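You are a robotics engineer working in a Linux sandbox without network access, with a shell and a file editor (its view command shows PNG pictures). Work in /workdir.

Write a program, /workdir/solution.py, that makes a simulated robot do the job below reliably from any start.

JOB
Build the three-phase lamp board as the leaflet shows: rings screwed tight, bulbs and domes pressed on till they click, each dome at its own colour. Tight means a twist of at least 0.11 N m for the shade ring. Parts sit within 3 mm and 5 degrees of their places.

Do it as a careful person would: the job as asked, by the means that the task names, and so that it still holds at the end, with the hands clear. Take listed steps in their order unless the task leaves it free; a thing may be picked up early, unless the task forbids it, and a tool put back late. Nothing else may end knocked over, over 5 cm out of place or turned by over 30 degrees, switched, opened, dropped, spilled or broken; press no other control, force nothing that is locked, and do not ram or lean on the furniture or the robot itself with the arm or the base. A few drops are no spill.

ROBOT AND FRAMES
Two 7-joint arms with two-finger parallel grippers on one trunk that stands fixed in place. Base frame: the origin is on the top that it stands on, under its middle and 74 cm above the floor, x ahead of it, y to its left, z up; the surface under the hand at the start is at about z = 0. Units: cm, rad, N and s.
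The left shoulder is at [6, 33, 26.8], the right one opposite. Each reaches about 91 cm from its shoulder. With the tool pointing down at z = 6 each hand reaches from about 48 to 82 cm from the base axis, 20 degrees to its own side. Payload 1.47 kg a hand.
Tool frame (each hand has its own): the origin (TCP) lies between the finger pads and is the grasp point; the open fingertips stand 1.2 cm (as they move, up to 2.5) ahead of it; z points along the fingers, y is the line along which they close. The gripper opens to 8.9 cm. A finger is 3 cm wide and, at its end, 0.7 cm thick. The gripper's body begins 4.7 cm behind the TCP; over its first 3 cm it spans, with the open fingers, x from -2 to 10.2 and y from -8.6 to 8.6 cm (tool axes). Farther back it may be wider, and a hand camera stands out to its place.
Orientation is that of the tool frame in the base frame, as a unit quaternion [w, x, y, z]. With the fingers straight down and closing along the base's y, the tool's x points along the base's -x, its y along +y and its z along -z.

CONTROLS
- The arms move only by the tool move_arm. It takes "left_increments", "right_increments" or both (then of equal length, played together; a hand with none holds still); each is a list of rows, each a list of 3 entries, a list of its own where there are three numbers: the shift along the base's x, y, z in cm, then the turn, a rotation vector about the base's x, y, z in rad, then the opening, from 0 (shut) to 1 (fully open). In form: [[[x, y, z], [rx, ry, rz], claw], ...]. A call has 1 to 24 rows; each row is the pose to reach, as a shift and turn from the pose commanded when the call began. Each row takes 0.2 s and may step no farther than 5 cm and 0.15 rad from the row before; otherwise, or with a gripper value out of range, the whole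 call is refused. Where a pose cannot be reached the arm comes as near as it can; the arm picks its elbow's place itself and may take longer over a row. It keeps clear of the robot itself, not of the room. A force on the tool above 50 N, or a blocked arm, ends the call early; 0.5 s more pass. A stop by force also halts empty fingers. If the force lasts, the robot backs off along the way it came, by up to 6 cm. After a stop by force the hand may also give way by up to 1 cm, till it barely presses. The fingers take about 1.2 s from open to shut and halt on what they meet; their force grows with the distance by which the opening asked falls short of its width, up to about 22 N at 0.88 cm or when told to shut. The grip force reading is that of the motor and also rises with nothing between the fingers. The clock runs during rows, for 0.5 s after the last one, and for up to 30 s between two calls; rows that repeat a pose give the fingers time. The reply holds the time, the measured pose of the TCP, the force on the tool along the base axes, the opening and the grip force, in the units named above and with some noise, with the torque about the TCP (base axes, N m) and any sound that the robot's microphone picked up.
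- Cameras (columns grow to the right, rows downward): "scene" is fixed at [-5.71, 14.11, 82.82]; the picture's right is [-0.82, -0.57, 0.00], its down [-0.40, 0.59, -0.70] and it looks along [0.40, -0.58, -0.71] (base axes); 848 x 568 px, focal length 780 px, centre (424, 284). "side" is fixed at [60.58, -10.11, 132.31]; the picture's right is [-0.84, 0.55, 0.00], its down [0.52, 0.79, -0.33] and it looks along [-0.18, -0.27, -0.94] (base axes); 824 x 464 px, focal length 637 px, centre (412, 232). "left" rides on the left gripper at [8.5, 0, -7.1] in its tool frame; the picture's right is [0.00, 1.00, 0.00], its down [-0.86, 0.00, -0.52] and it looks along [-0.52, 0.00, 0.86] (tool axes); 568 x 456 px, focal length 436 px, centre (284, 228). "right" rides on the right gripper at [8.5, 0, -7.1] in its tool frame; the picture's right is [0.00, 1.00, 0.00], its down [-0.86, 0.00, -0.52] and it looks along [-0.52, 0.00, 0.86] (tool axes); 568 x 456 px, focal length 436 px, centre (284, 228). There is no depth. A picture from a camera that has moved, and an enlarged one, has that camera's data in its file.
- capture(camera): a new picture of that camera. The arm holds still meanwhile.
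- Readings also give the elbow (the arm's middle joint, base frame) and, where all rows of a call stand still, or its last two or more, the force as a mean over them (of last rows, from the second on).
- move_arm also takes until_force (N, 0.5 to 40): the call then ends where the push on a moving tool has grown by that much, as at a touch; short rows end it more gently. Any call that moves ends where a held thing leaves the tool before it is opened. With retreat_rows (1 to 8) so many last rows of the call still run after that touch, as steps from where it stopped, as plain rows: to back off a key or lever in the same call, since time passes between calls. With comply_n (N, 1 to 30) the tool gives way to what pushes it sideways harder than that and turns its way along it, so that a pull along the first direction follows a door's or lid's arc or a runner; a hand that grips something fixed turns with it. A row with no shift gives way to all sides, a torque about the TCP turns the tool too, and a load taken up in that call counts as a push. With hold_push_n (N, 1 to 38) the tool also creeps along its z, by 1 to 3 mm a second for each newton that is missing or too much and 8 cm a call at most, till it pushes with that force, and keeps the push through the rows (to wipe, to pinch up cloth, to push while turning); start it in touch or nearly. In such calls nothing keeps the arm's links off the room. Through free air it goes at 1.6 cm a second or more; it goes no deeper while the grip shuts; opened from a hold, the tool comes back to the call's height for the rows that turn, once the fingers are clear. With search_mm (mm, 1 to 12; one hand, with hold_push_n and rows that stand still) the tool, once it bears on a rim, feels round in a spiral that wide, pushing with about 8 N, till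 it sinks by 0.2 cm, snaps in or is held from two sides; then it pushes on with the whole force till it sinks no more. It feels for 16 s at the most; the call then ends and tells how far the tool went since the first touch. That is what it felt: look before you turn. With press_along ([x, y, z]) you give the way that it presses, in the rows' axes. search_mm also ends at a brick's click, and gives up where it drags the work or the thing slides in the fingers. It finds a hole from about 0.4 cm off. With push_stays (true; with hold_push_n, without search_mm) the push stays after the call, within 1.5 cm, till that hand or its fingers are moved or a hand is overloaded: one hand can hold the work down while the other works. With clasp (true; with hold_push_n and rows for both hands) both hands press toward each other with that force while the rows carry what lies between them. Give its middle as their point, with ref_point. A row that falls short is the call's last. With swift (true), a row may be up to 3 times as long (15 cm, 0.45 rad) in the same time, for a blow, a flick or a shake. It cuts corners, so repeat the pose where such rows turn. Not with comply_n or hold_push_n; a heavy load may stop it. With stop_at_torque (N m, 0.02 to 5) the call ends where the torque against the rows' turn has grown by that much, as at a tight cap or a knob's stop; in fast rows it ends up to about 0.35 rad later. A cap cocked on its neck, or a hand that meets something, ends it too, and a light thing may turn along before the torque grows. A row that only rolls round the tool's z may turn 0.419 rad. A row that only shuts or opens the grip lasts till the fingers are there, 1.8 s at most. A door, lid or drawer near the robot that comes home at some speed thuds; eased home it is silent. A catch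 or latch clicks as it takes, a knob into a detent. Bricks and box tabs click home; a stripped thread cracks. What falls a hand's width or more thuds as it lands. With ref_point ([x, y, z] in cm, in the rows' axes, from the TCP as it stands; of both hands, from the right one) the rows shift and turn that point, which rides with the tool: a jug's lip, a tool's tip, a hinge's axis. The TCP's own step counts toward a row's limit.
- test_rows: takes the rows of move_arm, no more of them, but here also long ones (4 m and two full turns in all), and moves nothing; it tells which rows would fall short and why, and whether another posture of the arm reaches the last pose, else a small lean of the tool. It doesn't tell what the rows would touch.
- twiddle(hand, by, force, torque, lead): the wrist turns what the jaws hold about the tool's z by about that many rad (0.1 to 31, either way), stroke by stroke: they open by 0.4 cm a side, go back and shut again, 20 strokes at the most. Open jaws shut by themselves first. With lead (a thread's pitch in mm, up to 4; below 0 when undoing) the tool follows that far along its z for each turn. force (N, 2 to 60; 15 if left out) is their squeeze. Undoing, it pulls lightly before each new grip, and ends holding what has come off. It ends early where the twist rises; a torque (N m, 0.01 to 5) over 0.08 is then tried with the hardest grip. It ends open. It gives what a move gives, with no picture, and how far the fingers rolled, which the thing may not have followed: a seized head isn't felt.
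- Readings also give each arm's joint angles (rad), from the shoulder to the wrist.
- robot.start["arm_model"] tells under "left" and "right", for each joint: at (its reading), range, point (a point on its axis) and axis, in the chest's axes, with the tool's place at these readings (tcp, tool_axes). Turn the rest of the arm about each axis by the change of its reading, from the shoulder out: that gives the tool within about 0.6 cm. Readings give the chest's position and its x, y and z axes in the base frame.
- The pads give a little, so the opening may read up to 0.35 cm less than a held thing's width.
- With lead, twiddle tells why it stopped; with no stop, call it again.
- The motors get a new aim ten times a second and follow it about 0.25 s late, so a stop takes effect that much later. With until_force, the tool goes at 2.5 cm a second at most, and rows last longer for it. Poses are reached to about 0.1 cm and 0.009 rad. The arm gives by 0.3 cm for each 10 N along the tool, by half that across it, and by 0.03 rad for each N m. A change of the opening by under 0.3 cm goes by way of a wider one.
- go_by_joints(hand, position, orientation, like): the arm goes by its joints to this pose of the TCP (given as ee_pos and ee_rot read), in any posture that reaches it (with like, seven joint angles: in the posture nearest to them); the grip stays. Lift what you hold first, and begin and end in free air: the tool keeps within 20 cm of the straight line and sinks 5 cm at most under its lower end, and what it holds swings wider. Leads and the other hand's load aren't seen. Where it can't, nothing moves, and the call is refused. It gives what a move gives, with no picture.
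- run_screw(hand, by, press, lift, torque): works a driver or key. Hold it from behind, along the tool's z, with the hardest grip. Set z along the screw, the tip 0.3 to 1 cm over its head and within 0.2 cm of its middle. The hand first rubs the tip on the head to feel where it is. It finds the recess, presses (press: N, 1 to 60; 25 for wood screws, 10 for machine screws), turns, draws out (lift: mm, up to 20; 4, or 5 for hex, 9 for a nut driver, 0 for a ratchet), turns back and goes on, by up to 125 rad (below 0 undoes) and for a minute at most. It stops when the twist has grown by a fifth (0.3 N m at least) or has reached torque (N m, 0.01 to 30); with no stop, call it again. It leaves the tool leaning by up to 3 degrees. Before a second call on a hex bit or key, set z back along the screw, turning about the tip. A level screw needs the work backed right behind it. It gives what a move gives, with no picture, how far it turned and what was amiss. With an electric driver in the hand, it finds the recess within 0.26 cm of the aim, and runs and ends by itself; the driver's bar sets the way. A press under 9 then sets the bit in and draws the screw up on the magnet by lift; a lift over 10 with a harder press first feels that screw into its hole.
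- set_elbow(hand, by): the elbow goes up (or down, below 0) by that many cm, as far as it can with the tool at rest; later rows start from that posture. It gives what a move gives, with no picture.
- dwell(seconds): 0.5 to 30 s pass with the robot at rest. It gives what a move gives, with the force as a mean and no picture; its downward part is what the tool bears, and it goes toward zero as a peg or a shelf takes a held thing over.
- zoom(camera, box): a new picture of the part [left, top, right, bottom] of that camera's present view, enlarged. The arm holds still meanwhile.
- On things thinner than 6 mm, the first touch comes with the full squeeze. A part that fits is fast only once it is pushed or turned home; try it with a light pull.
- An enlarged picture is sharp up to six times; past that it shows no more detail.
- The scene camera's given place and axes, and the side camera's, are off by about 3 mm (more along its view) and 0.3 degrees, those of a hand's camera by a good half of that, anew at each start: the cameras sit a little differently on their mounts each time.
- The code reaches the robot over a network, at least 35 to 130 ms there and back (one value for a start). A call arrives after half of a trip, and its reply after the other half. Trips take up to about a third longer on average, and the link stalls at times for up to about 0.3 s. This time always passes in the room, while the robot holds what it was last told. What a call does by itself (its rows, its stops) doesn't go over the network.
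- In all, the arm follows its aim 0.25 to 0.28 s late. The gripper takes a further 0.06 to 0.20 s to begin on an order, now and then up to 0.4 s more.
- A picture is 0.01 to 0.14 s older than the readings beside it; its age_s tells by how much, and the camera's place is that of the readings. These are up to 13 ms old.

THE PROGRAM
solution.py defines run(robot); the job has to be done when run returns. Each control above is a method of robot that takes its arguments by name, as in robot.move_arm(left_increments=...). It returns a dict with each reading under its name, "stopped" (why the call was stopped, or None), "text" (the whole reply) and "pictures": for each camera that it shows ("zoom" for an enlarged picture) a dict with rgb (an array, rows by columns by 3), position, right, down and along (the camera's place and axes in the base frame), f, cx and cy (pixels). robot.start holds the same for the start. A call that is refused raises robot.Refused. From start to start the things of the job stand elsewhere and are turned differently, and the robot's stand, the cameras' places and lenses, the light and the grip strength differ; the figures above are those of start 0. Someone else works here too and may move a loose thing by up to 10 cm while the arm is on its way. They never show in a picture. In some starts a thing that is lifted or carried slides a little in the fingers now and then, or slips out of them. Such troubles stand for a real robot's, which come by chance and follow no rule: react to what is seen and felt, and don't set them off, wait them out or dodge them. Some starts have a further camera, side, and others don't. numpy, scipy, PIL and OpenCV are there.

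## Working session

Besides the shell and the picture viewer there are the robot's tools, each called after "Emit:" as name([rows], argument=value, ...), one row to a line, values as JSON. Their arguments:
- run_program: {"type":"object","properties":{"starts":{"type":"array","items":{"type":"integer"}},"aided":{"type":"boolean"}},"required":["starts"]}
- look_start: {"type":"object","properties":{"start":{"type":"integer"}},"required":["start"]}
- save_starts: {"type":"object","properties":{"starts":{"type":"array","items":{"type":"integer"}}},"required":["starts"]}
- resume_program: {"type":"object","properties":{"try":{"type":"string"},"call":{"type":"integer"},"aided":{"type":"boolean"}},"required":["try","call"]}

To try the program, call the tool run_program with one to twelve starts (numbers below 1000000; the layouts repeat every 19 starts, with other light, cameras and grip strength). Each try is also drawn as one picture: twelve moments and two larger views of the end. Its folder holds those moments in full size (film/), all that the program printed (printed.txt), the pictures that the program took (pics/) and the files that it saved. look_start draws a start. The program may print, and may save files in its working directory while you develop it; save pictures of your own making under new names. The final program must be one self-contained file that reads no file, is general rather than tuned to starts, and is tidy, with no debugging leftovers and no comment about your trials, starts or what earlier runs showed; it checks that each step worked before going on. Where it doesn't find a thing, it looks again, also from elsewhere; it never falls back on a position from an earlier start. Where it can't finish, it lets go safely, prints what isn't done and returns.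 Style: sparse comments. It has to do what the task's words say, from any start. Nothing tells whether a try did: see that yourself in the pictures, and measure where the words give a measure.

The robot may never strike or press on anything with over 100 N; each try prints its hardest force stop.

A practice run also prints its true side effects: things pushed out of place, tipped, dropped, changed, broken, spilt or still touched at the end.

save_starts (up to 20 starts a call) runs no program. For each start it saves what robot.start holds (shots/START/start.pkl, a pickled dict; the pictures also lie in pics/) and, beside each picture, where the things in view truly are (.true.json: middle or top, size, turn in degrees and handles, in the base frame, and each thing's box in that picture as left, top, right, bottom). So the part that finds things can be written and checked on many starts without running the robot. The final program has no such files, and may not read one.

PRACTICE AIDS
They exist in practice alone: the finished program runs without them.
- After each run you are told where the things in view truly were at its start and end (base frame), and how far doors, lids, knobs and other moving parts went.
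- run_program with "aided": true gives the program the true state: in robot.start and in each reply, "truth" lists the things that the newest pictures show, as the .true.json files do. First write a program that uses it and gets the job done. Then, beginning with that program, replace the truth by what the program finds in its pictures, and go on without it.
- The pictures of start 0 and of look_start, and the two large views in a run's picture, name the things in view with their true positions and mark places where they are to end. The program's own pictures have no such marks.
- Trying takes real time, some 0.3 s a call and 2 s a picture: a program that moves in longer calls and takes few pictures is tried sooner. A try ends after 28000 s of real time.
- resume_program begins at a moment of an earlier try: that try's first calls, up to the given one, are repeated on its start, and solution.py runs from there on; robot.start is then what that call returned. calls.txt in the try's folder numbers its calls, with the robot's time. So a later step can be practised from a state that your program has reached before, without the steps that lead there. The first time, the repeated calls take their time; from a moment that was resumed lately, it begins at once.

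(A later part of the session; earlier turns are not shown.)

```bash
cd /workdir && ls && wc -l src/* && cat build.py && cat src/m1_base.py
```

```text
build.py
dl.py
exp.py
geo.py
kin0.py
lib0.py
mont.py
mounts.pkl
pics
runs
shots
solution.py
sph.py
src
src_aided
start0
t10.py
t11.py
t12.py
t2.py
t3.py
t4.py
t5.py
t6.py
t7.py
t8.py
t9.py
t_plan.py
tf.py
v
  105 src/dev_eyes.py
   57 src/dev_truth.py
  163 src/m1_base.py
  364 src/m2_arm.py
  312 src/m3_fit.py
  277 src/m4_eyes.py
  205 src/m4_find.py
  343 src/m5_job.py
 1826 total
import sys,re
mode=sys.argv[1]
files={'truth':'m1_base dev_truth m2_arm dev_eyes m5_job','dev':'m1_base dev_truth m2_arm m3_fit m4_find m4_eyes m5_job','final':'m1_base m2_arm m3_fit m4_find m4_eyes m5_job'}[mode].split()
s=''.join(open(f'src/{f}.py').read() for f in files)
if mode=='final':
    s='\n'.join(l for l in s.split('\n') if not l.rstrip().endswith('#D'))
if 'nodump' in sys.argv: s=s.replace("'dump': True","'dump': False")
open('solution.py','w').write(s); compile(s,'solution.py','exec'); print(len(s.split('\n')),'lines')
"""Builds the three-phase lamp board: plate, shade rings, bulbs, domes, guard bow.

Lengths are in cm. A thing's frame has its origin in the middle of its underside,
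x along its length and z up.
"""
from dataclasses import dataclass, field

import cv2
import numpy as np
from scipy import ndimage
from scipy.sparse.csgraph import dijkstra
from scipy.spatial import ConvexHull
from scipy.spatial.transform import Rotation

HANDS = ('left', 'right')
OTHER = {'left': 'right', 'right': 'left'}
UP = np.array([0.0, 0.0, 1.0])
FULL_WIDTH = 8.89
CAMERA_AT = np.array([8.5, 0.0, -7.1])
CAMERA_ALONG = np.array([-0.517, 0.0, 0.856])

HOLDERS = (-6.0, 0.0, 6.0)
BOARD_TOP, COLLAR_TOP, HOLDER_TOP = 4.0, 5.7, 7.0
BOW_SPAN, BOW_BAR = 9.8, 11.6
SEAT = {'plate': 4.0, 'ring': 4.8, 'bulb': 5.7, 'dome': 5.7, 'bow': 1.5}
HEIGHT = {'plate': 0.4, 'ring': 1.2, 'bulb': 4.65, 'dome': 5.7, 'bow': 12.3}

# Upright prisms round each thing: shift along it, half length, half width, rounding, height.
SOLIDS = {
    'board': [(0, 11.5, 4.8, 0, BOARD_TOP)] + [(x, 0, 0, 1.4, HOLDER_TOP) for x in HOLDERS],
    'plate': [(0, 11.2, 2.8, 0, 0.4)],
    'ring': [(0, 0, 0, 2.0, 1.2)],
    'bulb': [(0, 0, 0, 1.1, 4.7)],
    'dome': [(0, 0, 0, 1.7, 5.7)],
    'bow': [(0, 9.5, 0, 0.7, 12.3)],
    'stand': [(0, 11.5, 2.5, 0, 3.6)],
}


class Trouble(Exception):
    """A step went wrong and may be tried again."""


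def turn(vector):
    return Rotation.from_rotvec(vector).as_matrix()


def rotvec(matrix):
    return Rotation.from_matrix(matrix).as_rotvec()


def rz(angle):
    return turn([0.0, 0.0, angle])


def wrap(angle):
    return (angle + np.pi) % (2 * np.pi) - np.pi


def norm(vectors):
    return np.linalg.norm(vectors, axis=-1)


def unit(vectors):
    return vectors / np.maximum(norm(vectors), 1e-9)[..., None]


def heading_of(rot):
    return np.arctan2(rot[1, 0], rot[0, 0])


def facing(heading, pitch=0.0, roll=0.0):
    """Tool pointing down with its camera towards the heading, then leaned about its y and x."""
    return rz(heading) @ np.diag([1.0, -1.0, -1.0]) @ turn([0, pitch, 0]) @ turn([roll, 0, 0])


def headings(count):
    return np.arange(count) * 2 * np.pi / count


def fingertip(width):
    """How far the fingertips stand ahead of the TCP."""
    return np.sqrt(30.25 - (width / 2 - 0.9) ** 2) - 3.0


@dataclass(eq=False)
class Thing:
    kind: str
    pos: np.ndarray
    rot: np.ndarray = field(default_factory=lambda: np.eye(3))
    colour: str = ''
    held: bool = False
    fitted: bool = False

    def at(self, points):
        return self.pos + np.asarray(points, float) @ self.rot.T

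    def local(self, points):
        return (points - self.pos) @ self.rot

    def copy(self):
        return Thing(self.kind, self.pos.copy(), self.rot.copy(), self.colour, self.held)

    def upright(self):
        return abs(self.rot[2, 2]) > 0.9

    def solids(self):
        if not self.upright():
            reach = max(HEIGHT[self.kind] / 2, SOLIDS[self.kind][0][1])
            return [(*self.at([0, 0, HEIGHT[self.kind] / 2])[:2], 0, 0, 0, reach, 3.4)]
        return [(*self.at([x, 0, 0])[:2], heading_of(self.rot), length, width, rounding, self.pos[2] + height)
                for x, length, width, rounding, height in SOLIDS[self.kind]]


class Room:
    """What the arms must keep off. Until it has been seen, it is taken to be narrow and full."""
    LEAN = 0.54
    MAST_FOOT = [(0, 0, 0, 0, 0, 5.6, 4.6), (-2.3, 0, 0, 9.7, 2.9, 0, 9.6)]

    def __init__(self):
        self.right_edge = -41.0
        self.far_wall = 64.0
        self.leaflets = [(-200.0, 200.0, 45.0)]
        self.unknown = [(40, 0, 0, 24, 100, 0, 12.8)]
        self.things = []

    def all(self, kind):
        return [thing for thing in self.things if thing.kind == kind]

    def wall_gap(self, points):
        """Distance of each point from the shelf, the walls and the leaflets, which lean back."""
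        x, y, z = np.moveaxis(points, -1, 0)
        gap = np.minimum(np.minimum(y - self.right_edge + 4.5, self.far_wall - x), x + 32)
        near = (x > 32) & (z < 40)
        low, high, foot = np.array(self.leaflets).T
        x, y, z = x[near, None], y[near, None], z[near, None]
        ahead = (foot + self.LEAN * z - x) / np.hypot(1, self.LEAN)
        gap[near] = np.minimum(gap[near], outside(ahead, np.maximum(low - y, y - high), z - 27).min(1))
        return gap

    def gap(self, points, skip=()):
        """Distance of each point from the nearest obstacle other than the table."""
        gap = self.wall_gap(points)
        solids = [solid for thing in self.things if thing not in skip for solid in thing.solids()]
        low = points[..., 2] < 22
        gap[low] = np.minimum(gap[low], solid_gap(points[low], self.MAST_FOOT + self.unknown + solids))
        return gap


def solid_gap(points, solids):
    cx, cy, yaw, length, width, rounding, top = np.array(solids).T
    dx, dy = points[:, :1] - cx, points[:, 1:2] - cy
    along = np.abs(dx * np.cos(yaw) + dy * np.sin(yaw)) - length
    across = np.abs(dy * np.cos(yaw) - dx * np.sin(yaw)) - width
    return outside(outside(along, across) - rounding, points[:, 2:] - top).min(1)


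def outside(*excess):
    """Signed distance from a box, given how far a point lies beyond each pair of its faces."""
    excess = np.array(np.broadcast_arrays(*excess))
    return np.sqrt((np.maximum(excess, 0) ** 2).sum(0)) + np.minimum(excess.max(0), 0)
```

```bash
cd /workdir && cat src/m2_arm.py
```

```text
# ---------------------------------------------------------------- arms

def beads(first, last, count):
    return np.linspace(first, last, count)


# Balls (x, y, z, radius) round the right arm's links, from its shoulder, with all joints at zero.
LINKS = [
    np.vstack([beads((0, 0, -24, 5), (0, 0, -12, 4.8), 4), beads((-2, 0, -27, 6.5), (0, 0, -28, 6.5), 2)]),
    np.vstack([beads((0, -1, -8, 4.8), (0, -1, 0, 5.3), 3), (0, 4, 0, 5)]),
    np.vstack([beads((0, 8.5, 0, 5.3), (0, 8.5, 11, 4.8), 4), beads((0, 4, 13, 4.8), (0, -0.5, 17, 5), 3)]),
    np.vstack([beads((1, 0, 22, 4.7), (5.25, 2.5, 29.3, 4.7), 3), (5.25, -4, 29.3, 4.6)]),
    np.vstack([beads((5.25, -9, 29.3, 4.6), (-2.5, -9, 40, 4.4), 4),
               (-2.5, -4, 41, 4.4), (-2.5, 1, 38, 4.5), (-2.5, 0, 46, 4.4)]),
    np.vstack([beads((-2.5, -1, 50, 4.2), (-2.5, -7, 57, 3.3), 3), (-2.5, -7, 63.5, 4.2)]),
    np.vstack([beads((-2.5, 2, 63.5, 4.5), (-10.1, 0, 63.5, 4.4), 3),
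               beads((-10.1, 0, 60.5, 4.2), (-10.1, 0, 70, 4.2), 3)]),
]
MAST = np.vstack([beads((-0.5, 0, 10, 2.6), (-17, 0, 66, 2.6), 19), (-15, 0, 72, 11)])


def gripper_balls(width):
    """Balls (x, y, z, radius, distance to keep) round the gripper, in the tool frame."""
    half, tip = width / 2, fingertip(width)
    side = [(x, half + 0.3, tip - 0.4, 0.4, 0.2) for x in (-1.15, 0, 1.15)]
    side += [(x, half + 0.6, tip - z, 0.7, 0.2) for x in (-0.9, 0, 0.9) for z in (1.6, 2.6, 3.6)]
    side += [(x, half + 1.3, tip - 4.6, 1.3, 0.4) for x in (-0.7, 0.7)]
    side += [(0, 2.2 + 0.42 * width, -4.0, 1.8, 0.5), (0, 3.6 + 0.35 * width, -6.0, 2.0, 0.5),
             (0, 2.3, -7.4, 3.0, 0.5), (0, 1.6, -11, 3.8, 0.6), (0, 1.5, -15.5, 4.3, 0.8)]
    side = np.array(side)
    middle = [(-3.9, 0, -9.9, 2.2, 0.6), (8.7, 0, -8, 2.3, 0.6), (6, 0, -10.5, 1.8, 0.6), (3.8, 0, -12.5, 1.8, 0.6)]
    return np.vstack([side, side * [1, -1, 1, 1, 1], middle])


def load_balls(kind, hold):
    """Balls round a part, in the frame of the tool whose pose in the part's frame is `hold`."""
    if kind == 'plate':
        balls = [(x, y, 0.2, 1.5) for x in np.linspace(-10, 10, 9) for y in (-1.5, 1.5)]
    elif kind == 'bow':
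        balls = [(x, 0, z, 0.8) for x in (-BOW_SPAN, BOW_SPAN) for z in np.linspace(0.8, BOW_BAR, 6)]
    else:
        radius = SOLIDS[kind][0][3]
        balls = [(0, 0, z, radius) for z in (0.7 * radius, max(0.7 * radius, HEIGHT[kind] - radius))]
    balls = np.array(balls)
    return np.c_[(balls[:, :3] - hold[0]) @ hold[1], balls[:, 3], [0.5] * len(balls)]


class Arm:
    """Kinematics of one arm, for many postures at once."""

    def __init__(self, model, chest, axes, sign):
        self.sign = sign
        self.low, self.high = np.array(model['range']).T
        self.set_joints(np.array(model['point']) @ axes + chest, unit(np.array(model['axis']) @ axes))
        self.tcp = np.array(model['tcp']) @ axes + chest
        self.tool = Rotation.from_matrix((np.array(model['tool_axes']) @ axes).T).as_matrix()
        zero = -np.array([model['at']])
        (self.tcp,), (self.tool,), (points,), (spins,) = self.chain(zero)
        self.set_joints(points, spins)
        self.link_of = np.concatenate([[k] * len(balls) for k, balls in enumerate(LINKS)])
        self.links = np.vstack(LINKS) * [1, sign, 1, 1] + [*points[0], 0]

    def set_joints(self, points, axes):
        self.points, self.axes = points, axes
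        self.cross = np.array([np.cross(np.eye(3), axis) for axis in axes])

    def frames(self, q):
        rot = np.tile(np.eye(3), (len(q), 8, 1, 1))
        shift = np.zeros((len(q), 8, 3))
        for k, (point, cross) in enumerate(zip(self.points, self.cross)):
            angle = q[:, k, None, None]
            rot[:, k + 1] = rot[:, k] @ (np.eye(3) + np.sin(angle) * cross + (1 - np.cos(angle)) * (cross @ cross))
            shift[:, k + 1] = shift[:, k] + (rot[:, k] - rot[:, k + 1]) @ point
        return rot, shift

    def chain(self, q):
        """The TCP, the tool's axes, and a point on and the direction of each joint's axis."""
        rot, shift = self.frames(q)
        points = np.einsum('nkij,kj->nki', rot[:, :7], self.points) + shift[:, :7]
        axes = np.einsum('nkij,kj->nki', rot[:, :7], self.axes)
        return rot[:, 7] @ self.tcp + shift[:, 7], rot[:, 7] @ self.tool, points, axes

    def solve(self, pos, rot, q, elbow_give=1.0, rounds=25):
        """Postures near q that reach the poses, and which of them do."""
        q = np.array(q, float)
        give = np.array([1, 1, elbow_give, 1, 1, 1, 1])
        for _ in range(rounds):
            tcp, tool, points, axes = self.chain(q)
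            error = np.hstack([pos - tcp, 30 * rotvec(rot @ tool.transpose(0, 2, 1))])
            jac = np.concatenate([np.cross(axes, tcp[:, None] - points), 30 * axes], 2) * give[:, None]
            gram = jac.transpose(0, 2, 1) @ jac + 0.3 * np.eye(6)
            step = (jac @ np.linalg.solve(gram, error[..., None]))[..., 0] * give
            q += step / np.maximum(1, np.abs(step).max(1, keepdims=True) / 0.5)
        q[:, ::2] = wrap(q[:, ::2])
        return q, (norm(error) < 0.02) & (self.slack(q) > 0.06)

    def slack(self, q):
        return np.minimum(np.minimum(q - self.low, self.high - q).min(-1), q[..., 3] - 0.3)

    def seeds(self, pos, rot, swivel):
        wrist = pos - 25 * rot[:, :, 2] - self.points[0]
        bearing = np.arctan2(wrist[:, 1], wrist[:, 0])
        reach = np.clip(norm(wrist) / 70, 0, 1)
        q = np.zeros((len(pos), 7))
        q[:, 0], q[:, 1], q[:, 2] = self.sign * bearing - swivel, 1.8 * reach - 1.2, swivel
        q[:, 3], q[:, 5] = 3.3 - 2.2 * reach, 1.1
        q[:, 6] = wrap(self.sign * (bearing - np.arctan2(rot[:, 1, 0], rot[:, 0, 0])))
        return q

    def balls(self, q, width, load=None):
        """Centres for each posture, radii and distances to keep: the links first, then the hand."""
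        rot, shift = self.frames(q)
        hand = gripper_balls(width) if load is None else np.vstack([gripper_balls(width), load])
        link_of = np.r_[self.link_of, [7] * len(hand)]
        local = np.vstack([self.links[:, :3], hand[:, :3] @ self.tool.T + self.tcp])
        centres = np.einsum('nmij,mj->nmi', rot[:, link_of], local) + shift[:, link_of]
        return centres, np.r_[self.links[:, 3], hand[:, 3]], np.r_[[1.5] * len(self.links), hand[:, 4]], link_of


def spacing(first, second):
    """Distances between two batches of point sets."""
    square = (first ** 2).sum(-1)[..., None] + (second ** 2).sum(-1)[..., None, :]
    return np.sqrt(np.maximum(square - 2 * first @ np.swapaxes(second, -1, -2), 0))


@dataclass(eq=False)
class Plan:
    """A posture from which the tool can go straight to the pose of index `choice`."""
    hand: str
    choice: int
    q: np.ndarray
    score: float


class Body:
    """The robot: its readings, and moves that keep clear of the room."""
    SWIVELS = (0.0, 0.5, -0.5, 1.0, -1.0, 1.6, -1.6)
    PACE = np.array([1.0, 1.0, 0.8, 0.8, 0.5, 0.5, 0.2])

    def __init__(self, robot, room):
        self.robot, self.room = robot, room
        self.state = dict(robot.start)
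        chest, axes = np.array(self.state['chest position']), np.array(self.state['chest axes'])
        self.arms = {hand: Arm(self.state['arm_model'][hand], chest, axes, sign)
                     for hand, sign in zip(HANDS, (-1, 1))}
        self.claw = {hand: min(1.0, self.width(hand) / FULL_WIDTH) for hand in HANDS}
        self.part, self.hold, self.load = (dict.fromkeys(HANDS) for _ in range(3))
        self.rest = {}
        self.heard = ''
        self.random = np.random.default_rng(0)

    def pos(self, hand):
        return np.array(self.state[hand + '_ee_pos'], float)

    def rot(self, hand):
        return Rotation.from_quat(np.roll(self.state[hand + '_ee_rot'], -1)).as_matrix()

    def joints(self, hand):
        return np.array(self.state[hand + '_joint angles'], float)

    def width(self, hand):
        return self.state[hand + '_gripper_width']

    def twist(self, hand):
        return self.state[hand + '_moment'][2]

    def call(self, control, **arguments):
        reply = getattr(self.robot, control)(**arguments)
        self.state.update(reply)
        self.heard += ' ' + str(reply.get('heard') or '')
        for hand, part in self.part.items():
            if part:
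                part.rot = self.rot(hand) @ self.hold[hand][1].T
                part.pos = self.pos(hand) - part.rot @ self.hold[hand][0]
        trace(self, control, arguments, reply)  #D
        return reply

    def attach(self, hand, part):
        """From now on the part rides with the tool."""
        part.held = True
        self.part[hand], self.hold[hand] = part, (part.local(self.pos(hand)), part.rot.T @ self.rot(hand))
        self.load[hand] = load_balls(part.kind, self.hold[hand])

    def detach(self, hand):
        part = self.part[hand]
        part.held = False
        self.part[hand] = self.hold[hand] = self.load[hand] = None
        return part

    # -- planning

    def clearance(self, hand, q, width, load=None, skip=(), other=None, least=0.0):
        """For each posture, the smallest gap as a multiple of the distance to keep."""
        centres, radius, keep, link = self.arms[hand].balls(q, width, load)
        base, base_radius = centres[:, link <= 2], radius[link <= 2]
        ends = link >= 5
        own = (spacing(centres[:, ends], base) - base_radius).min(2) - radius[ends]
        centres, radius, keep = centres[:, link > 0], radius[link > 0], np.maximum(keep[link > 0], least)
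        gap = self.room.gap(centres, skip)
        gap = np.minimum(gap, np.where(keep > 0.3, centres[..., 2], centres[..., 2] + 0.6))
        gap = np.minimum(gap, (spacing(centres, MAST[:, :3]) - MAST[:, 3]).min(2) - 0.5)
        partner = OTHER[hand]
        other = self.joints(partner) if other is None else other
        (fixed,), fixed_radius, _, _ = self.arms[partner].balls(other[None], self.width(partner), self.load[partner])
        gap = np.minimum(gap, (spacing(centres, fixed) - fixed_radius).min(2) - 1.5)
        return np.minimum(((gap - radius) / keep).min(1), 1 + own.min(1))

    def plans(self, hand, poses, width, rise=0.0, load=None, skip=(), costs=None, other=None, need=1.0):
        """Ways to stand shifted by `rise` from one of the poses and go straight to it, the best first."""
        arm = self.arms[hand]
        choice = np.repeat(np.arange(len(poses)), len(self.SWIVELS))
        swivel = np.tile(self.SWIVELS, len(poses))
        pos, rot = (np.array(column)[choice] for column in zip(*poses))
        rise = np.broadcast_to(rise, (len(poses), 3))[choice]
        other = self.rest[OTHER[hand]] if other is None else other
        q, good = arm.solve(pos, rot, arm.seeds(pos, rot, swivel), elbow_give=0.05)
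        clear, slack = np.full(len(q), 3.0), arm.slack(q)
        for share in np.linspace(0, 1, 4) if rise.any() else [1]:
            if not good.any():
                return []
            k = np.flatnonzero(good)
            lifted, reached = arm.solve(pos[k] + share * rise[k], rot[k], q[k], rounds=6)
            gap = self.clearance(hand, lifted, width, load if share == 1 else None, skip, other)
            clear[k], slack[k] = np.minimum(clear[k], gap), np.minimum(slack[k], arm.slack(lifted))
            good[k] = reached & (clear[k] > need) & (np.abs(lifted - q[k]).max(1) < 0.6)
            q[k] = lifted
        score = clear + 2 * np.minimum(slack, 0.4) - 0.4 * np.abs(q[:, 2]) + 2.5 * np.minimum(q[:, 1] + 0.9, 0)
        score -= 0.25 * norm((q - self.joints(hand)) * self.PACE)
        if costs is not None:
            score -= np.asarray(costs)[choice]
        return [Plan(hand, choice[k], q[k], score[k]) for k in np.argsort(-score) if good[k]]

    def edge_is_clear(self, hand, first, last):
        count = 3 + int(norm((last - first) * self.PACE) / 0.03)
        q = np.linspace(first, last, count)
        gap = self.clearance(hand, q, self.width(hand), self.load[hand], least=1.0)
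        share = np.linspace(0, 1, count)
        need = np.minimum(1, np.minimum(gap[0] + share, gap[-1] + 1 - share) - 0.1)
        return bool((gap >= need).all())

    def route(self, hand, goal, detour=False):
        """Postures that lead to the goal, by way of higher ones where the straight way is not free."""
        arm, start = self.arms[hand], self.joints(hand)
        if not detour and self.edge_is_clear(hand, start, goal):
            return [goal]
        ends = np.array([start, goal])
        tcp, tool, _, _ = arm.chain(ends)
        count = 160
        share = self.random.choice([0.0, 1.0, 0.3, 0.5, 0.7], count)[:, None]
        guess = start + share * (goal - start)
        guess[:, 2] += self.random.normal(0, 0.3, count)
        spread = self.random.choice([0.0, 0.4, 1.0], count)[:, None]
        pos = tcp[0] + share * (tcp[1] - tcp[0]) + spread * self.random.normal(0, 12, (count, 3)) * [1, 1, 0]
        pos[:, 2] += self.random.uniform(2, 10 + 15 * spread[:, 0])
        vias, good = arm.solve(pos, arm.chain(guess)[1], guess, elbow_give=0.3, rounds=12)
        good &= self.clearance(hand, vias, self.width(hand), self.load[hand], least=1.0) > 1.3
        nodes = np.vstack([ends, vias[good]])
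        cost = norm((nodes[:, None] - nodes) * self.PACE) + 0.15
        cost[0, 1] = cost[1, 0] = 0
        checked = set()
        for _ in range(250):
            before = dijkstra(cost, indices=0, return_predecessors=True)[1]
            if before[1] < 0:
                break
            path = [1]
            while path[0]:
                path.insert(0, before[path[0]])
            for edge in zip(path, path[1:]):
                if edge not in checked and not self.edge_is_clear(hand, *nodes[list(edge)]):
                    cost[edge] = cost[edge[::-1]] = 0
                    break
                checked.add(edge)
            else:
                return list(nodes[path[1:]])
        return None

    # -- moving

    def travel(self, hand, goal):
        """Go through free air to a posture; False if no way is found."""
        for attempt in range(3):
            path = self.route(hand, goal, detour=attempt > 0)
            try:
                for q in path or []:
                    self.swing(hand, q)
            except self.robot.Refused as refusal:  #D
                log('   refused', hand, np.round(q, 2), refusal)  #D
                continue  #D
            except self.robot.Refused:
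                continue
            if path:
                return True
        return False

    def swing(self, hand, goal):
        """Short steps, so that the arm keeps to the checked line between its postures."""
        arm, start = self.arms[hand], self.joints(hand)
        elbow = arm.chain(np.linspace(start, goal, 9))[2][:, 3, 2]
        count = int(max(np.abs(goal - start)[:6].max() / 0.6, 8 * np.abs(np.diff(elbow)).max() / 6)) + 1
        steps = np.linspace(start, goal, count + 1)[1:]
        for q, pos, rot in zip(steps, *arm.chain(steps)[:2]):
            orientation = np.roll(Rotation.from_matrix(rot).as_quat(), 1)
            reply = self.call('go_by_joints', hand=hand, position=pos.tolist(),
                              orientation=orientation.tolist(), like=q.tolist())
            if reply['stopped']:
                raise Trouble(reply['stopped'])
            if np.abs(self.joints(hand) - q).max() > 0.3:
                raise Trouble('the arm took another posture than planned')

    def take(self, plans, target=None):
        """Travel to the first plan that works; with `target`, its pose must be in straight reach."""
        for plan in plans[:1] + plans[1::4][:5]:
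            self.park(OTHER[plan.hand])
            if self.travel(plan.hand, plan.q) and (target is None or self.in_reach(plan.hand, *target[plan.choice])):
                return plan
        raise Trouble('no free way there')

    def in_reach(self, hand, pos, rot):
        rows = self.rows(hand, pos, rot, 2.0, 0.14)
        reply = self.robot.test_rows(**{hand + '_increments': rows})
        if any('fall short' in key for key in reply): log('   test_rows', reply['text'])  #D
        return not any('fall short' in key and value for key, value in reply.items())

    def choose_rest(self):
        for hand, y in zip(HANDS, (38, -33)):
            poses = [(np.array([x, y, z]), facing(h)) for x, z in ((24, 58), (30, 55)) for h in headings(8)]
            costs = [0.0] * 8 + [0.5] * 8
            plans = self.plans(hand, poses, FULL_WIDTH, costs=costs, other=np.zeros(7))
            self.rest[hand] = min(plans[:12], key=lambda plan: abs(plan.q[2]) + 0.2 * abs(plan.q[6])).q

    def park(self, hand):
        if np.abs(self.joints(hand) - self.rest[hand]).max() > 0.15 and not self.travel(hand, self.rest[hand]):
            raise Trouble(f'the {hand} arm cannot get out of the way')

    def rows(self, hand, pos, rot, step, turn_step):
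        shift, spin = pos - self.pos(hand), rotvec(rot @ self.rot(hand).T)
        count = int(np.clip(np.ceil(max(norm(shift) / step, norm(spin) / turn_step)), 1, 24))
        return [[(shift * k / count).tolist(), (spin * k / count).tolist(), self.claw[hand]]
                for k in range(1, count + 1)]

    def play(self, hand, rows, **options):
        """Run rows; True if they ended early at a touch or torque that was asked for."""
        reply = self.call('move_arm', **{hand + '_increments': rows}, **options)
        stopped = reply['stopped'] or ''
        if stopped and not any(words in stopped for words in ('asked', 'sank', 'search')):
            raise Trouble(stopped)
        return bool(stopped)

    def move(self, hand, pos, rot=None, step=2.0, **options):
        rot = self.rot(hand) if rot is None else rot
        return self.play(hand, self.rows(hand, pos, rot, step, 0.14), **options)

    def settle(self, hand, pos, rot, within=0.06):
        for _ in range(4):
            error = pos - self.pos(hand)
            if norm(error * [1, 1, 0.4]) < within and norm(rotvec(rot @ self.rot(hand).T)) < 0.012:
                return
            self.move(hand, pos, rot)

    def set_width(self, hand, width):
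        self.claw[hand] = float(np.clip(width / FULL_WIDTH, 0, 1))
        self.play(hand, [[[0, 0, 0], [0, 0, 0], self.claw[hand]]])
```

```bash
cd /workdir && cat src/m3_fit.py
```

```text
# ---------------------------------------------------------------- shapes and their fit to pictures

def disc(radius, z, x=0.0, count=32):
    angles = headings(count)
    return np.c_[x + radius * np.cos(angles), radius * np.sin(angles), np.full(count, z)]


def lathe(profile, x=0.0, count=32):
    return np.vstack([disc(radius, z, x, count) for radius, z in profile])


def block(xs, ys, zs):
    return np.array([(x, y, z) for x in xs for y in ys for z in zs], float)


def rod(radius, first, last):
    """A round bar along x."""
    ring = np.roll(disc(radius, 0, count=16), 1, 1)
    return np.vstack([ring + first, ring + last])


@dataclass(eq=False)
class Edge:
    """The outline of a convex piece. Tone: lighter (1) or darker (-1) inside than outside."""
    points: np.ndarray
    tone: int = 0
    weight: float = 1.0
    window: tuple = None


def bore(radius, low, high, x=0.0, tone=0):
    """A hole that is looked through: each rim counts where the other one lets it be seen."""
    return [Edge(disc(radius, z, x), tone, window=(x, far, radius)) for z, far in ((low, high), (high, low))]


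def faces(points):
    return np.unique(ConvexHull(points).equations.round(5), axis=0)


LABEL_Y = -3.9
GLASS = [(0.72, 1.4), (1.05, 2.2), (1.05, 3.95), (0.52, 4.65)]
DOME = [(1.7, 0), (1.7, 4.5), (1.57, 4.9), (1.3, 5.25), (0.9, 5.55), (0.3, 5.72)]
EDGES = {
    'board': [Edge(block((-11.5, 11.5), (-4.8, 4.8), [BOARD_TOP]))]
    + [Edge(block((x - 1.7, x + 1.7), (LABEL_Y - 0.65, LABEL_Y + 0.65), [BOARD_TOP + 0.03])) for x in HOLDERS]
    + [Edge(disc(0.75, HOLDER_TOP, x), -1, 1.5) for x in HOLDERS]
    + [Edge(disc(1.22, HOLDER_TOP, x)) for x in HOLDERS]
    + [Edge(disc(0.31, BOARD_TOP, x), -1) for x in (-BOW_SPAN, BOW_SPAN)],
    'plate': [Edge(block((-11.2, 11.2), (-2.8, 2.8), (0, 0.4)))]
    + [edge for x in HOLDERS for edge in bore(1.45, 0, 0.4, x)]
    + [edge for x in (-BOW_SPAN, BOW_SPAN) for edge in bore(0.45, 0, 0.4, x)],
    'ring': [Edge(disc(1.97, 1.2)), Edge(disc(1.47, 1.2))],
    'held ring': [Edge(lathe([(1.97, 0), (1.97, 1.2)]), -1)] + bore(1.47, 0, 1.2, tone=1),
    'bulb': [Edge(lathe(GLASS), 1), Edge(disc(1.05, 3.95), 1, 0.5)],
    'held bulb': [Edge(lathe(GLASS)), Edge(lathe([(0.7, 0), (0.7, 1.6)]))],
    'dome': [Edge(lathe(DOME))],
    'stand': [Edge(block((-11.5, 11.5), (-2.5, 2.5), [3.6]))],
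    'bow': [Edge(rod(0.7, (-4.5, 0, BOW_BAR), (4.5, 0, BOW_BAR)), -1), Edge(rod(0.3, (-8.8, 0, BOW_BAR), (8.8, 0, BOW_BAR)))]
    + [Edge(lathe([(0.3, 0), (0.3, 10.6)], x, 16)) for x in (-BOW_SPAN, BOW_SPAN)],
}
# What hides other things, as convex pieces.
BULK = {kind: [faces(piece) for piece in pieces] for kind, pieces in {
    'board': [block((-11.4, 11.4), (-4.7, 4.7), (0, 3.9))] + [lathe([(1.45, 4), (1.15, 6.85)], x, 12) for x in HOLDERS],
    'plate': [block((-11.25, 11.25), (y, 2.85 * np.sign(y)), (0, 0.4)) for y in (-1, 1)]
    + [block(xs, (-1, 1), (0, 0.4)) for xs in ((-11.25, -7), (-5, -1), (1, 5), (7, 11.25))],
    'ring': [lathe([(2.1, 0), (2.1, 1.2)], 0, 12)],
    'bulb': [lathe([(0.8, 0), (1.15, 2.0), (1.15, 4.0), (0.5, 4.75)], 0, 12)],
    'dome': [lathe([(1.8, 0), (1.8, 4.6), (0.8, 5.8)], 0, 12)],
    'stand': [block((-11.4, 11.4), (-2.4, 2.4), (0, 3.5))],
    'bow': [rod(0.8, (-4.6, 0, BOW_BAR), (4.6, 0, BOW_BAR)), rod(0.4, (-10, 0, BOW_BAR), (10, 0, BOW_BAR))]
    + [lathe([(0.4, 0), (0.4, BOW_BAR)], x, 8) for x in (-BOW_SPAN, BOW_SPAN)],
}.items()}
# What a part hides of itself.
CORE = {'board': BULK['board'], 'bulb': [faces(lathe(GLASS, 0, 12) * [0.93, 0.93, 1])],
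        'bow': [faces(rod(0.62, (-4.3, 0, BOW_BAR), (4.3, 0, BOW_BAR)))]}


def finger_pieces(width):
    half, tip = width / 2, fingertip(width)
    pieces = [np.vstack([block((-1.6, 1.6), (half - 0.1, half + 0.9), [tip + 0.1]),
                         block((-1.6, 1.6), (half - 0.1, half + 1.6), (tip - 1.4, tip - 8))]),
              block((-2.1, 2.1), (half + 0.2, half + 3.6), (tip - 3.4, tip - 8))]
    return [piece * [1, side, 1] for piece in pieces for side in (1, -1)]


def behind(eye, points, pieces):
    """Which points a convex piece hides from the eye."""
    hidden = np.zeros(len(points), bool)
    for planes in pieces:
        near, far = planes[:, :3] @ eye + planes[:, 3], points @ planes[:, :3].T + planes[:, 3]
        with np.errstate(divide='ignore', invalid='ignore'):
            crossing = near / (near - far)
        enter = np.where(far < near, crossing, 0).max(1)
        leave = np.where(far >= near, crossing, 1).min(1)
        hidden |= np.maximum(enter, 0) < np.minimum(leave, 1)
    return hidden


class Picture:
    """A picture with its camera. `mount` is the camera's error: a shift and a turn in its own axes."""

    def __init__(self, data, mount=None):
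        self.rgb = np.asarray(data['rgb'])
        self.size = np.array(self.rgb.shape[1::-1])
        self.f, self.centre = data['f'], np.array([data['cx'], data['cy']]) - 0.5
        axes = Rotation.from_matrix(np.transpose([data['right'], data['down'], data['along']])).as_matrix()
        self.given = np.array(data['position'], float), axes
        self.mount = np.zeros(6) if mount is None else mount
        self.smooth = cv2.GaussianBlur(self.rgb.astype(np.float32), (0, 0), 0.7)
        self.covers = []
        self.blind = np.zeros(self.rgb.shape[:2], np.uint8)
        logs = np.log(cv2.GaussianBlur(self.smooth, (0, 0), 0.7) + 8)
        self.hues = logs[..., [1, 0, 2]] - logs[..., [1]] * np.float32([0, 1, 1])

    def blind_to(self, balls):
        """Leave out the parts of the picture that show these balls."""
        (pos, rot), centres, radii = self.pose(), balls[:, :3], balls[:, 3]
        u, v = np.meshgrid(*[np.arange(3.5, size + 4, 8) for size in self.size])
        rays = unit(np.dstack([u - self.centre[0], v - self.centre[1], np.full(u.shape, self.f)])) @ rot.T
        reach = norm(centres - pos)
        hit = (rays @ (centres - pos).T > np.sqrt(np.maximum(reach ** 2 - radii ** 2, 0)))[..., reach > radii].any(-1)
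        self.blind = np.kron(hit, np.ones((8, 8), np.uint8))

    def pose(self):
        pos, rot = self.given
        return pos + rot @ self.mount[:3], rot @ turn(self.mount[3:])

    def project(self, points):
        pos, rot = self.pose()
        local = (points - pos) @ rot
        return self.centre + self.f * local[..., :2] / np.maximum(local[..., 2:], 0.5)

    def sample(self, layer, pixels):
        pixels = np.asarray(pixels, np.float32)
        return cv2.remap(layer, pixels[..., 0], pixels[..., 1], cv2.INTER_LINEAR, borderMode=cv2.BORDER_REPLICATE)

    def sees(self, points, things=()):
        pos, rot = self.pose()
        pixels = self.project(points)
        seen = ((pixels > 3) & (pixels < self.size - 4)).all(-1) & ((points - pos) @ rot[:, 2] > 2)
        seen[seen] = self.blind[tuple(pixels[seen].astype(int).T[::-1])] == 0
        for place, pieces in self.covers + [(thing, BULK[thing.kind]) for thing in things]:
            seen[seen] = ~behind(place.local(pos), place.local(points[seen]), pieces)
        return seen

    def pull(self, points, normals):
        """How a point's picture moves along its normal as the point moves."""
        pos, rot = self.pose()
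        local = (points - pos) @ rot
        slant = (normals * local[:, :2]).sum(1) / local[:, 2]
        return np.c_[normals, -slant] @ rot.T * (self.f / local[:, 2:])


SOFT, FAINT = 1.0, 0.025


class Outline:
    """Points along the visible edges of a thing in a picture."""

    def __init__(self, picture, thing, others=(), step=3.0):
        self.picture, self.thing = picture, thing
        eye = thing.local(picture.pose()[0])
        rows = []
        for edge in thing.held and EDGES.get('held ' + thing.kind) or EDGES[thing.kind]:
            local, normals = self.trace(edge.points, step)
            keep = np.ones(len(local), bool)
            if edge.window:
                x, z, radius = edge.window
                crossing = eye + (local - eye) * (z - eye[2]) / (local[:, 2:] - eye[2])
                keep = np.hypot(crossing[:, 0] - x, crossing[:, 1]) < radius
            rows.append(np.c_[local, normals, np.tile([edge.tone, edge.weight], (len(local), 1))][keep])
        self.all = len(rows := np.vstack(rows))
        rows = rows[~behind(eye, rows[:, :3], CORE.get(thing.kind, []))]
        rows = rows[picture.sees(thing.at(rows[:, :3]), [other for other in others if other is not thing])]
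        self.local, self.normals, self.tone, self.weight = rows[:, :3], rows[:, 3:5], rows[:, 5], rows[:, 6]

    def trace(self, corners, step):
        pos, rot = self.picture.pose()
        depth = (self.thing.at(corners) - pos) @ rot[:, 2]
        if depth.min() < 1:
            return np.zeros((0, 3)), np.zeros((0, 2))
        pixels = self.picture.project(self.thing.at(corners))
        first = cv2.convexHull(pixels.astype(np.float32), returnPoints=False)[:, 0]
        last = np.roll(first, -1)
        sides = pixels[last] - pixels[first]
        ends = np.cumsum(norm(sides))
        marks = np.arange(min(step, ends[-1]) / 2, ends[-1], step)
        k = np.searchsorted(ends, marks)
        share = 1 - (ends[k] - marks) / norm(sides)[k]
        share = share * depth[first[k]] / (share * depth[first[k]] + (1 - share) * depth[last[k]])
        local = corners[first[k]] + share[:, None] * (corners[last[k]] - corners[first[k]])
        return local, unit(sides[k] @ [[0, -1], [1, 0]])

    def contrast(self, slope, level):
        """Edge strength from the colours' slope along the outward normal; none if the tone is wrong."""
        light = slope.mean(-1)
        strength = np.sqrt(light ** 2 + 3 * slope.var(-1)) / (level + 25)
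        return np.where(light * self.tone[:, None] > 0, 0, strength)

    def offsets(self, reach):
        """How far along its normal each point's edge lies, and how sure that is (0 to 1)."""
        along = np.arange(-int(reach) - 7, int(reach) + 8.0)
        pixels = self.picture.project(self.thing.at(self.local))[:, None] + along[:, None] * self.normals[:, None]
        sideways = (self.normals @ [[0, 1], [-1, 0]])[:, None]
        profile = sum(self.picture.sample(self.picture.smooth, pixels + shift * sideways) for shift in (-1, 0, 1)) / 3
        level = ndimage.uniform_filter1d(profile.mean(-1), 9, axis=1)[:, 1:-1]
        slope = (profile[:, 2:] - profile[:, :-2]) / 2
        strength = self.contrast(slope - SOFT * ndimage.gaussian_filter1d(slope, 3.5, axis=1), level)
        raw = strength * (level + 25)
        left, middle, right = raw[:, :-2], raw[:, 1:-1], raw[:, 2:]
        place = along[2:-2] + 0.5 * (right - left) / np.maximum(2 * middle - left - right, 1e-6)
        sure = np.clip(strength[:, 1:-1] / FAINT, 0, 1) ** 2 * ((middle > left) & (middle >= right))
        sure *= np.abs(along[2:-2]) <= reach + 1
        merit = np.sqrt(strength[:, 1:-1]) * sure * np.exp(-0.5 * (along[2:-2] / (0.6 * reach)) ** 2)
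        best = np.arange(len(merit)), merit.argmax(1)
        return np.where(sure[best] > 0, place[best], 0), sure[best]

    def offsets_to(self, guide):
        gone = self.picture.project(guide.at(self.local)) - self.picture.project(self.thing.at(self.local))
        return (gone * self.normals).sum(1), np.ones(len(gone))

    def agreement(self, shifts):
        """For each set of shifts of the points, the sum of the edge strengths that they come to lie on."""
        picture = self.picture
        blurred = cv2.GaussianBlur(picture.smooth, (0, 0), 1.0)
        soft = cv2.GaussianBlur(picture.smooth, (0, 0), 3.5)
        pixels = picture.project(self.thing.at(self.local)[:, None] + shifts)
        inner, outer = (picture.sample(blurred - SOFT * soft, pixels + side * self.normals[:, None]) for side in (-1.2, 1.2))
        strength = self.contrast((outer - inner) / 2.4, picture.sample(soft, pixels).mean(-1))
        return self.weight @ np.tanh(strength / FAINT)


@dataclass
class Match:
    """Share of the visible outline that lies on edges, share that is visible, and doubt along each freedom."""
    share: float
    visible: float
    doubt: np.ndarray


def on_table(shift, spin=0.0):
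    """Freedoms (shift and turn, each as large as its likely error) of a thing that stands."""
    return np.diag([shift, shift, 0, 0, 0, spin])[[0, 1, 5] if spin else [0, 1]]


def displace(thing, motion, pivot):
    thing.pos = pivot + motion[:3] + turn(motion[3:]) @ (thing.pos - pivot)
    thing.rot = turn(motion[3:]) @ thing.rot


def search(thing, pictures, freedoms, others=(), pivot=None):
    """Move the thing to where, on a grid over its freedoms, its outline best meets edges."""
    pivot = thing.pos if pivot is None else pivot
    outlines = [Outline(picture, thing, others, 4.0) for picture in pictures]
    total = sum(len(outline.local) for outline in outlines)
    outlines = [Outline(picture, thing, others, max(4.0, total / 50)) for picture in pictures]
    outlines = [outline for outline in outlines if len(outline.local)]
    if not outlines:
        return
    motions, spans = [], []
    for outline in outlines:
        points = thing.at(outline.local)
        motions.append(freedoms[:, :3] + np.cross(freedoms[:, 3:], (points - pivot)[:, None]))
        spans.append(np.abs(np.einsum('nkj,nj->nk', motions[-1], outline.picture.pull(points, outline.normals))))
    counts = np.ceil(np.percentile(np.vstack(spans), 90, axis=0) / 2.2).astype(int).clip(0, 24)
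    while np.prod(2 * counts + 1) > 9000:
        counts[counts.argmax()] -= 1
    grid = np.stack(np.meshgrid(*[np.arange(-n, n + 1) / max(n, 1) for n in counts]), -1).reshape(-1, len(counts))
    merit = sum(outline.agreement(grid @ motion) for outline, motion in zip(outlines, motions))
    displace(thing, grid[np.argmax(merit * (1 - 0.06 * (grid ** 2).sum(1)))] @ freedoms, pivot)


MOUNT_DOUBT = np.array([0.2, 0.2, 0.3, 0.004, 0.004, 0.004])


def fit(thing, pictures, freedoms, others=(), pivot=None, mount=None, reaches=(3, 2, 2), guides=None):
    """Least squares on the edges. With `mount`, the error of the pictures' camera is found as well."""
    pivot = np.array(thing.pos if pivot is None else pivot)
    count = len(freedoms)
    gone = np.r_[np.zeros(count), [] if mount is None else mount / MOUNT_DOUBT]
    for reach in reaches:
        outlines = [Outline(picture, thing, others) for picture in pictures]
        whole = sum(outline.all for outline in outlines)
        outlines = [outline for outline in outlines if len(outline.local)]
        if not outlines:
            return Match(0.0, 0.0, np.ones(count))
        rows = []
        for outline in outlines:
            points = thing.at(outline.local)
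            pull = outline.picture.pull(points, outline.normals)
            jac = np.c_[pull, np.cross(points - pivot, pull)] @ freedoms.T
            if mount is not None:
                pos, rot = outline.picture.pose()
                jac = np.c_[jac, -np.c_[pull @ rot, np.cross(points - pos, pull) @ rot] * MOUNT_DOUBT]
            found = outline.offsets(reach) if guides is None else outline.offsets_to(guides[outline.picture])
            rows.append(np.c_[(*found, outline.weight, jac)])
        rows = np.vstack(rows)
        offset, sure, weight, jac = rows[:, 0], rows[:, 1], rows[:, 2], rows[:, 3:]
        step = np.zeros(len(gone))
        for scale in np.linspace(0.6, 0.25, 5) * reach:
            trust = 0.3 * sure * weight / (1 + ((offset - jac @ step) / scale) ** 2) ** 2
            information = jac.T @ (jac * trust[:, None]) + np.eye(len(gone))
            step = np.linalg.solve(information, jac.T @ (trust * offset) - gone)
        gone += step
        displace(thing, step[:count] @ freedoms, pivot)
        pivot += step[:count] @ freedoms[:, :3]
        if mount is not None:
            mount += step[count:] * MOUNT_DOUBT
    on_edge = sure * (np.abs(offset - jac @ step) < 1.5)
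    return Match(on_edge.mean(), len(rows) / whole, np.sqrt(np.diag(np.linalg.inv(information)))[:count])
```

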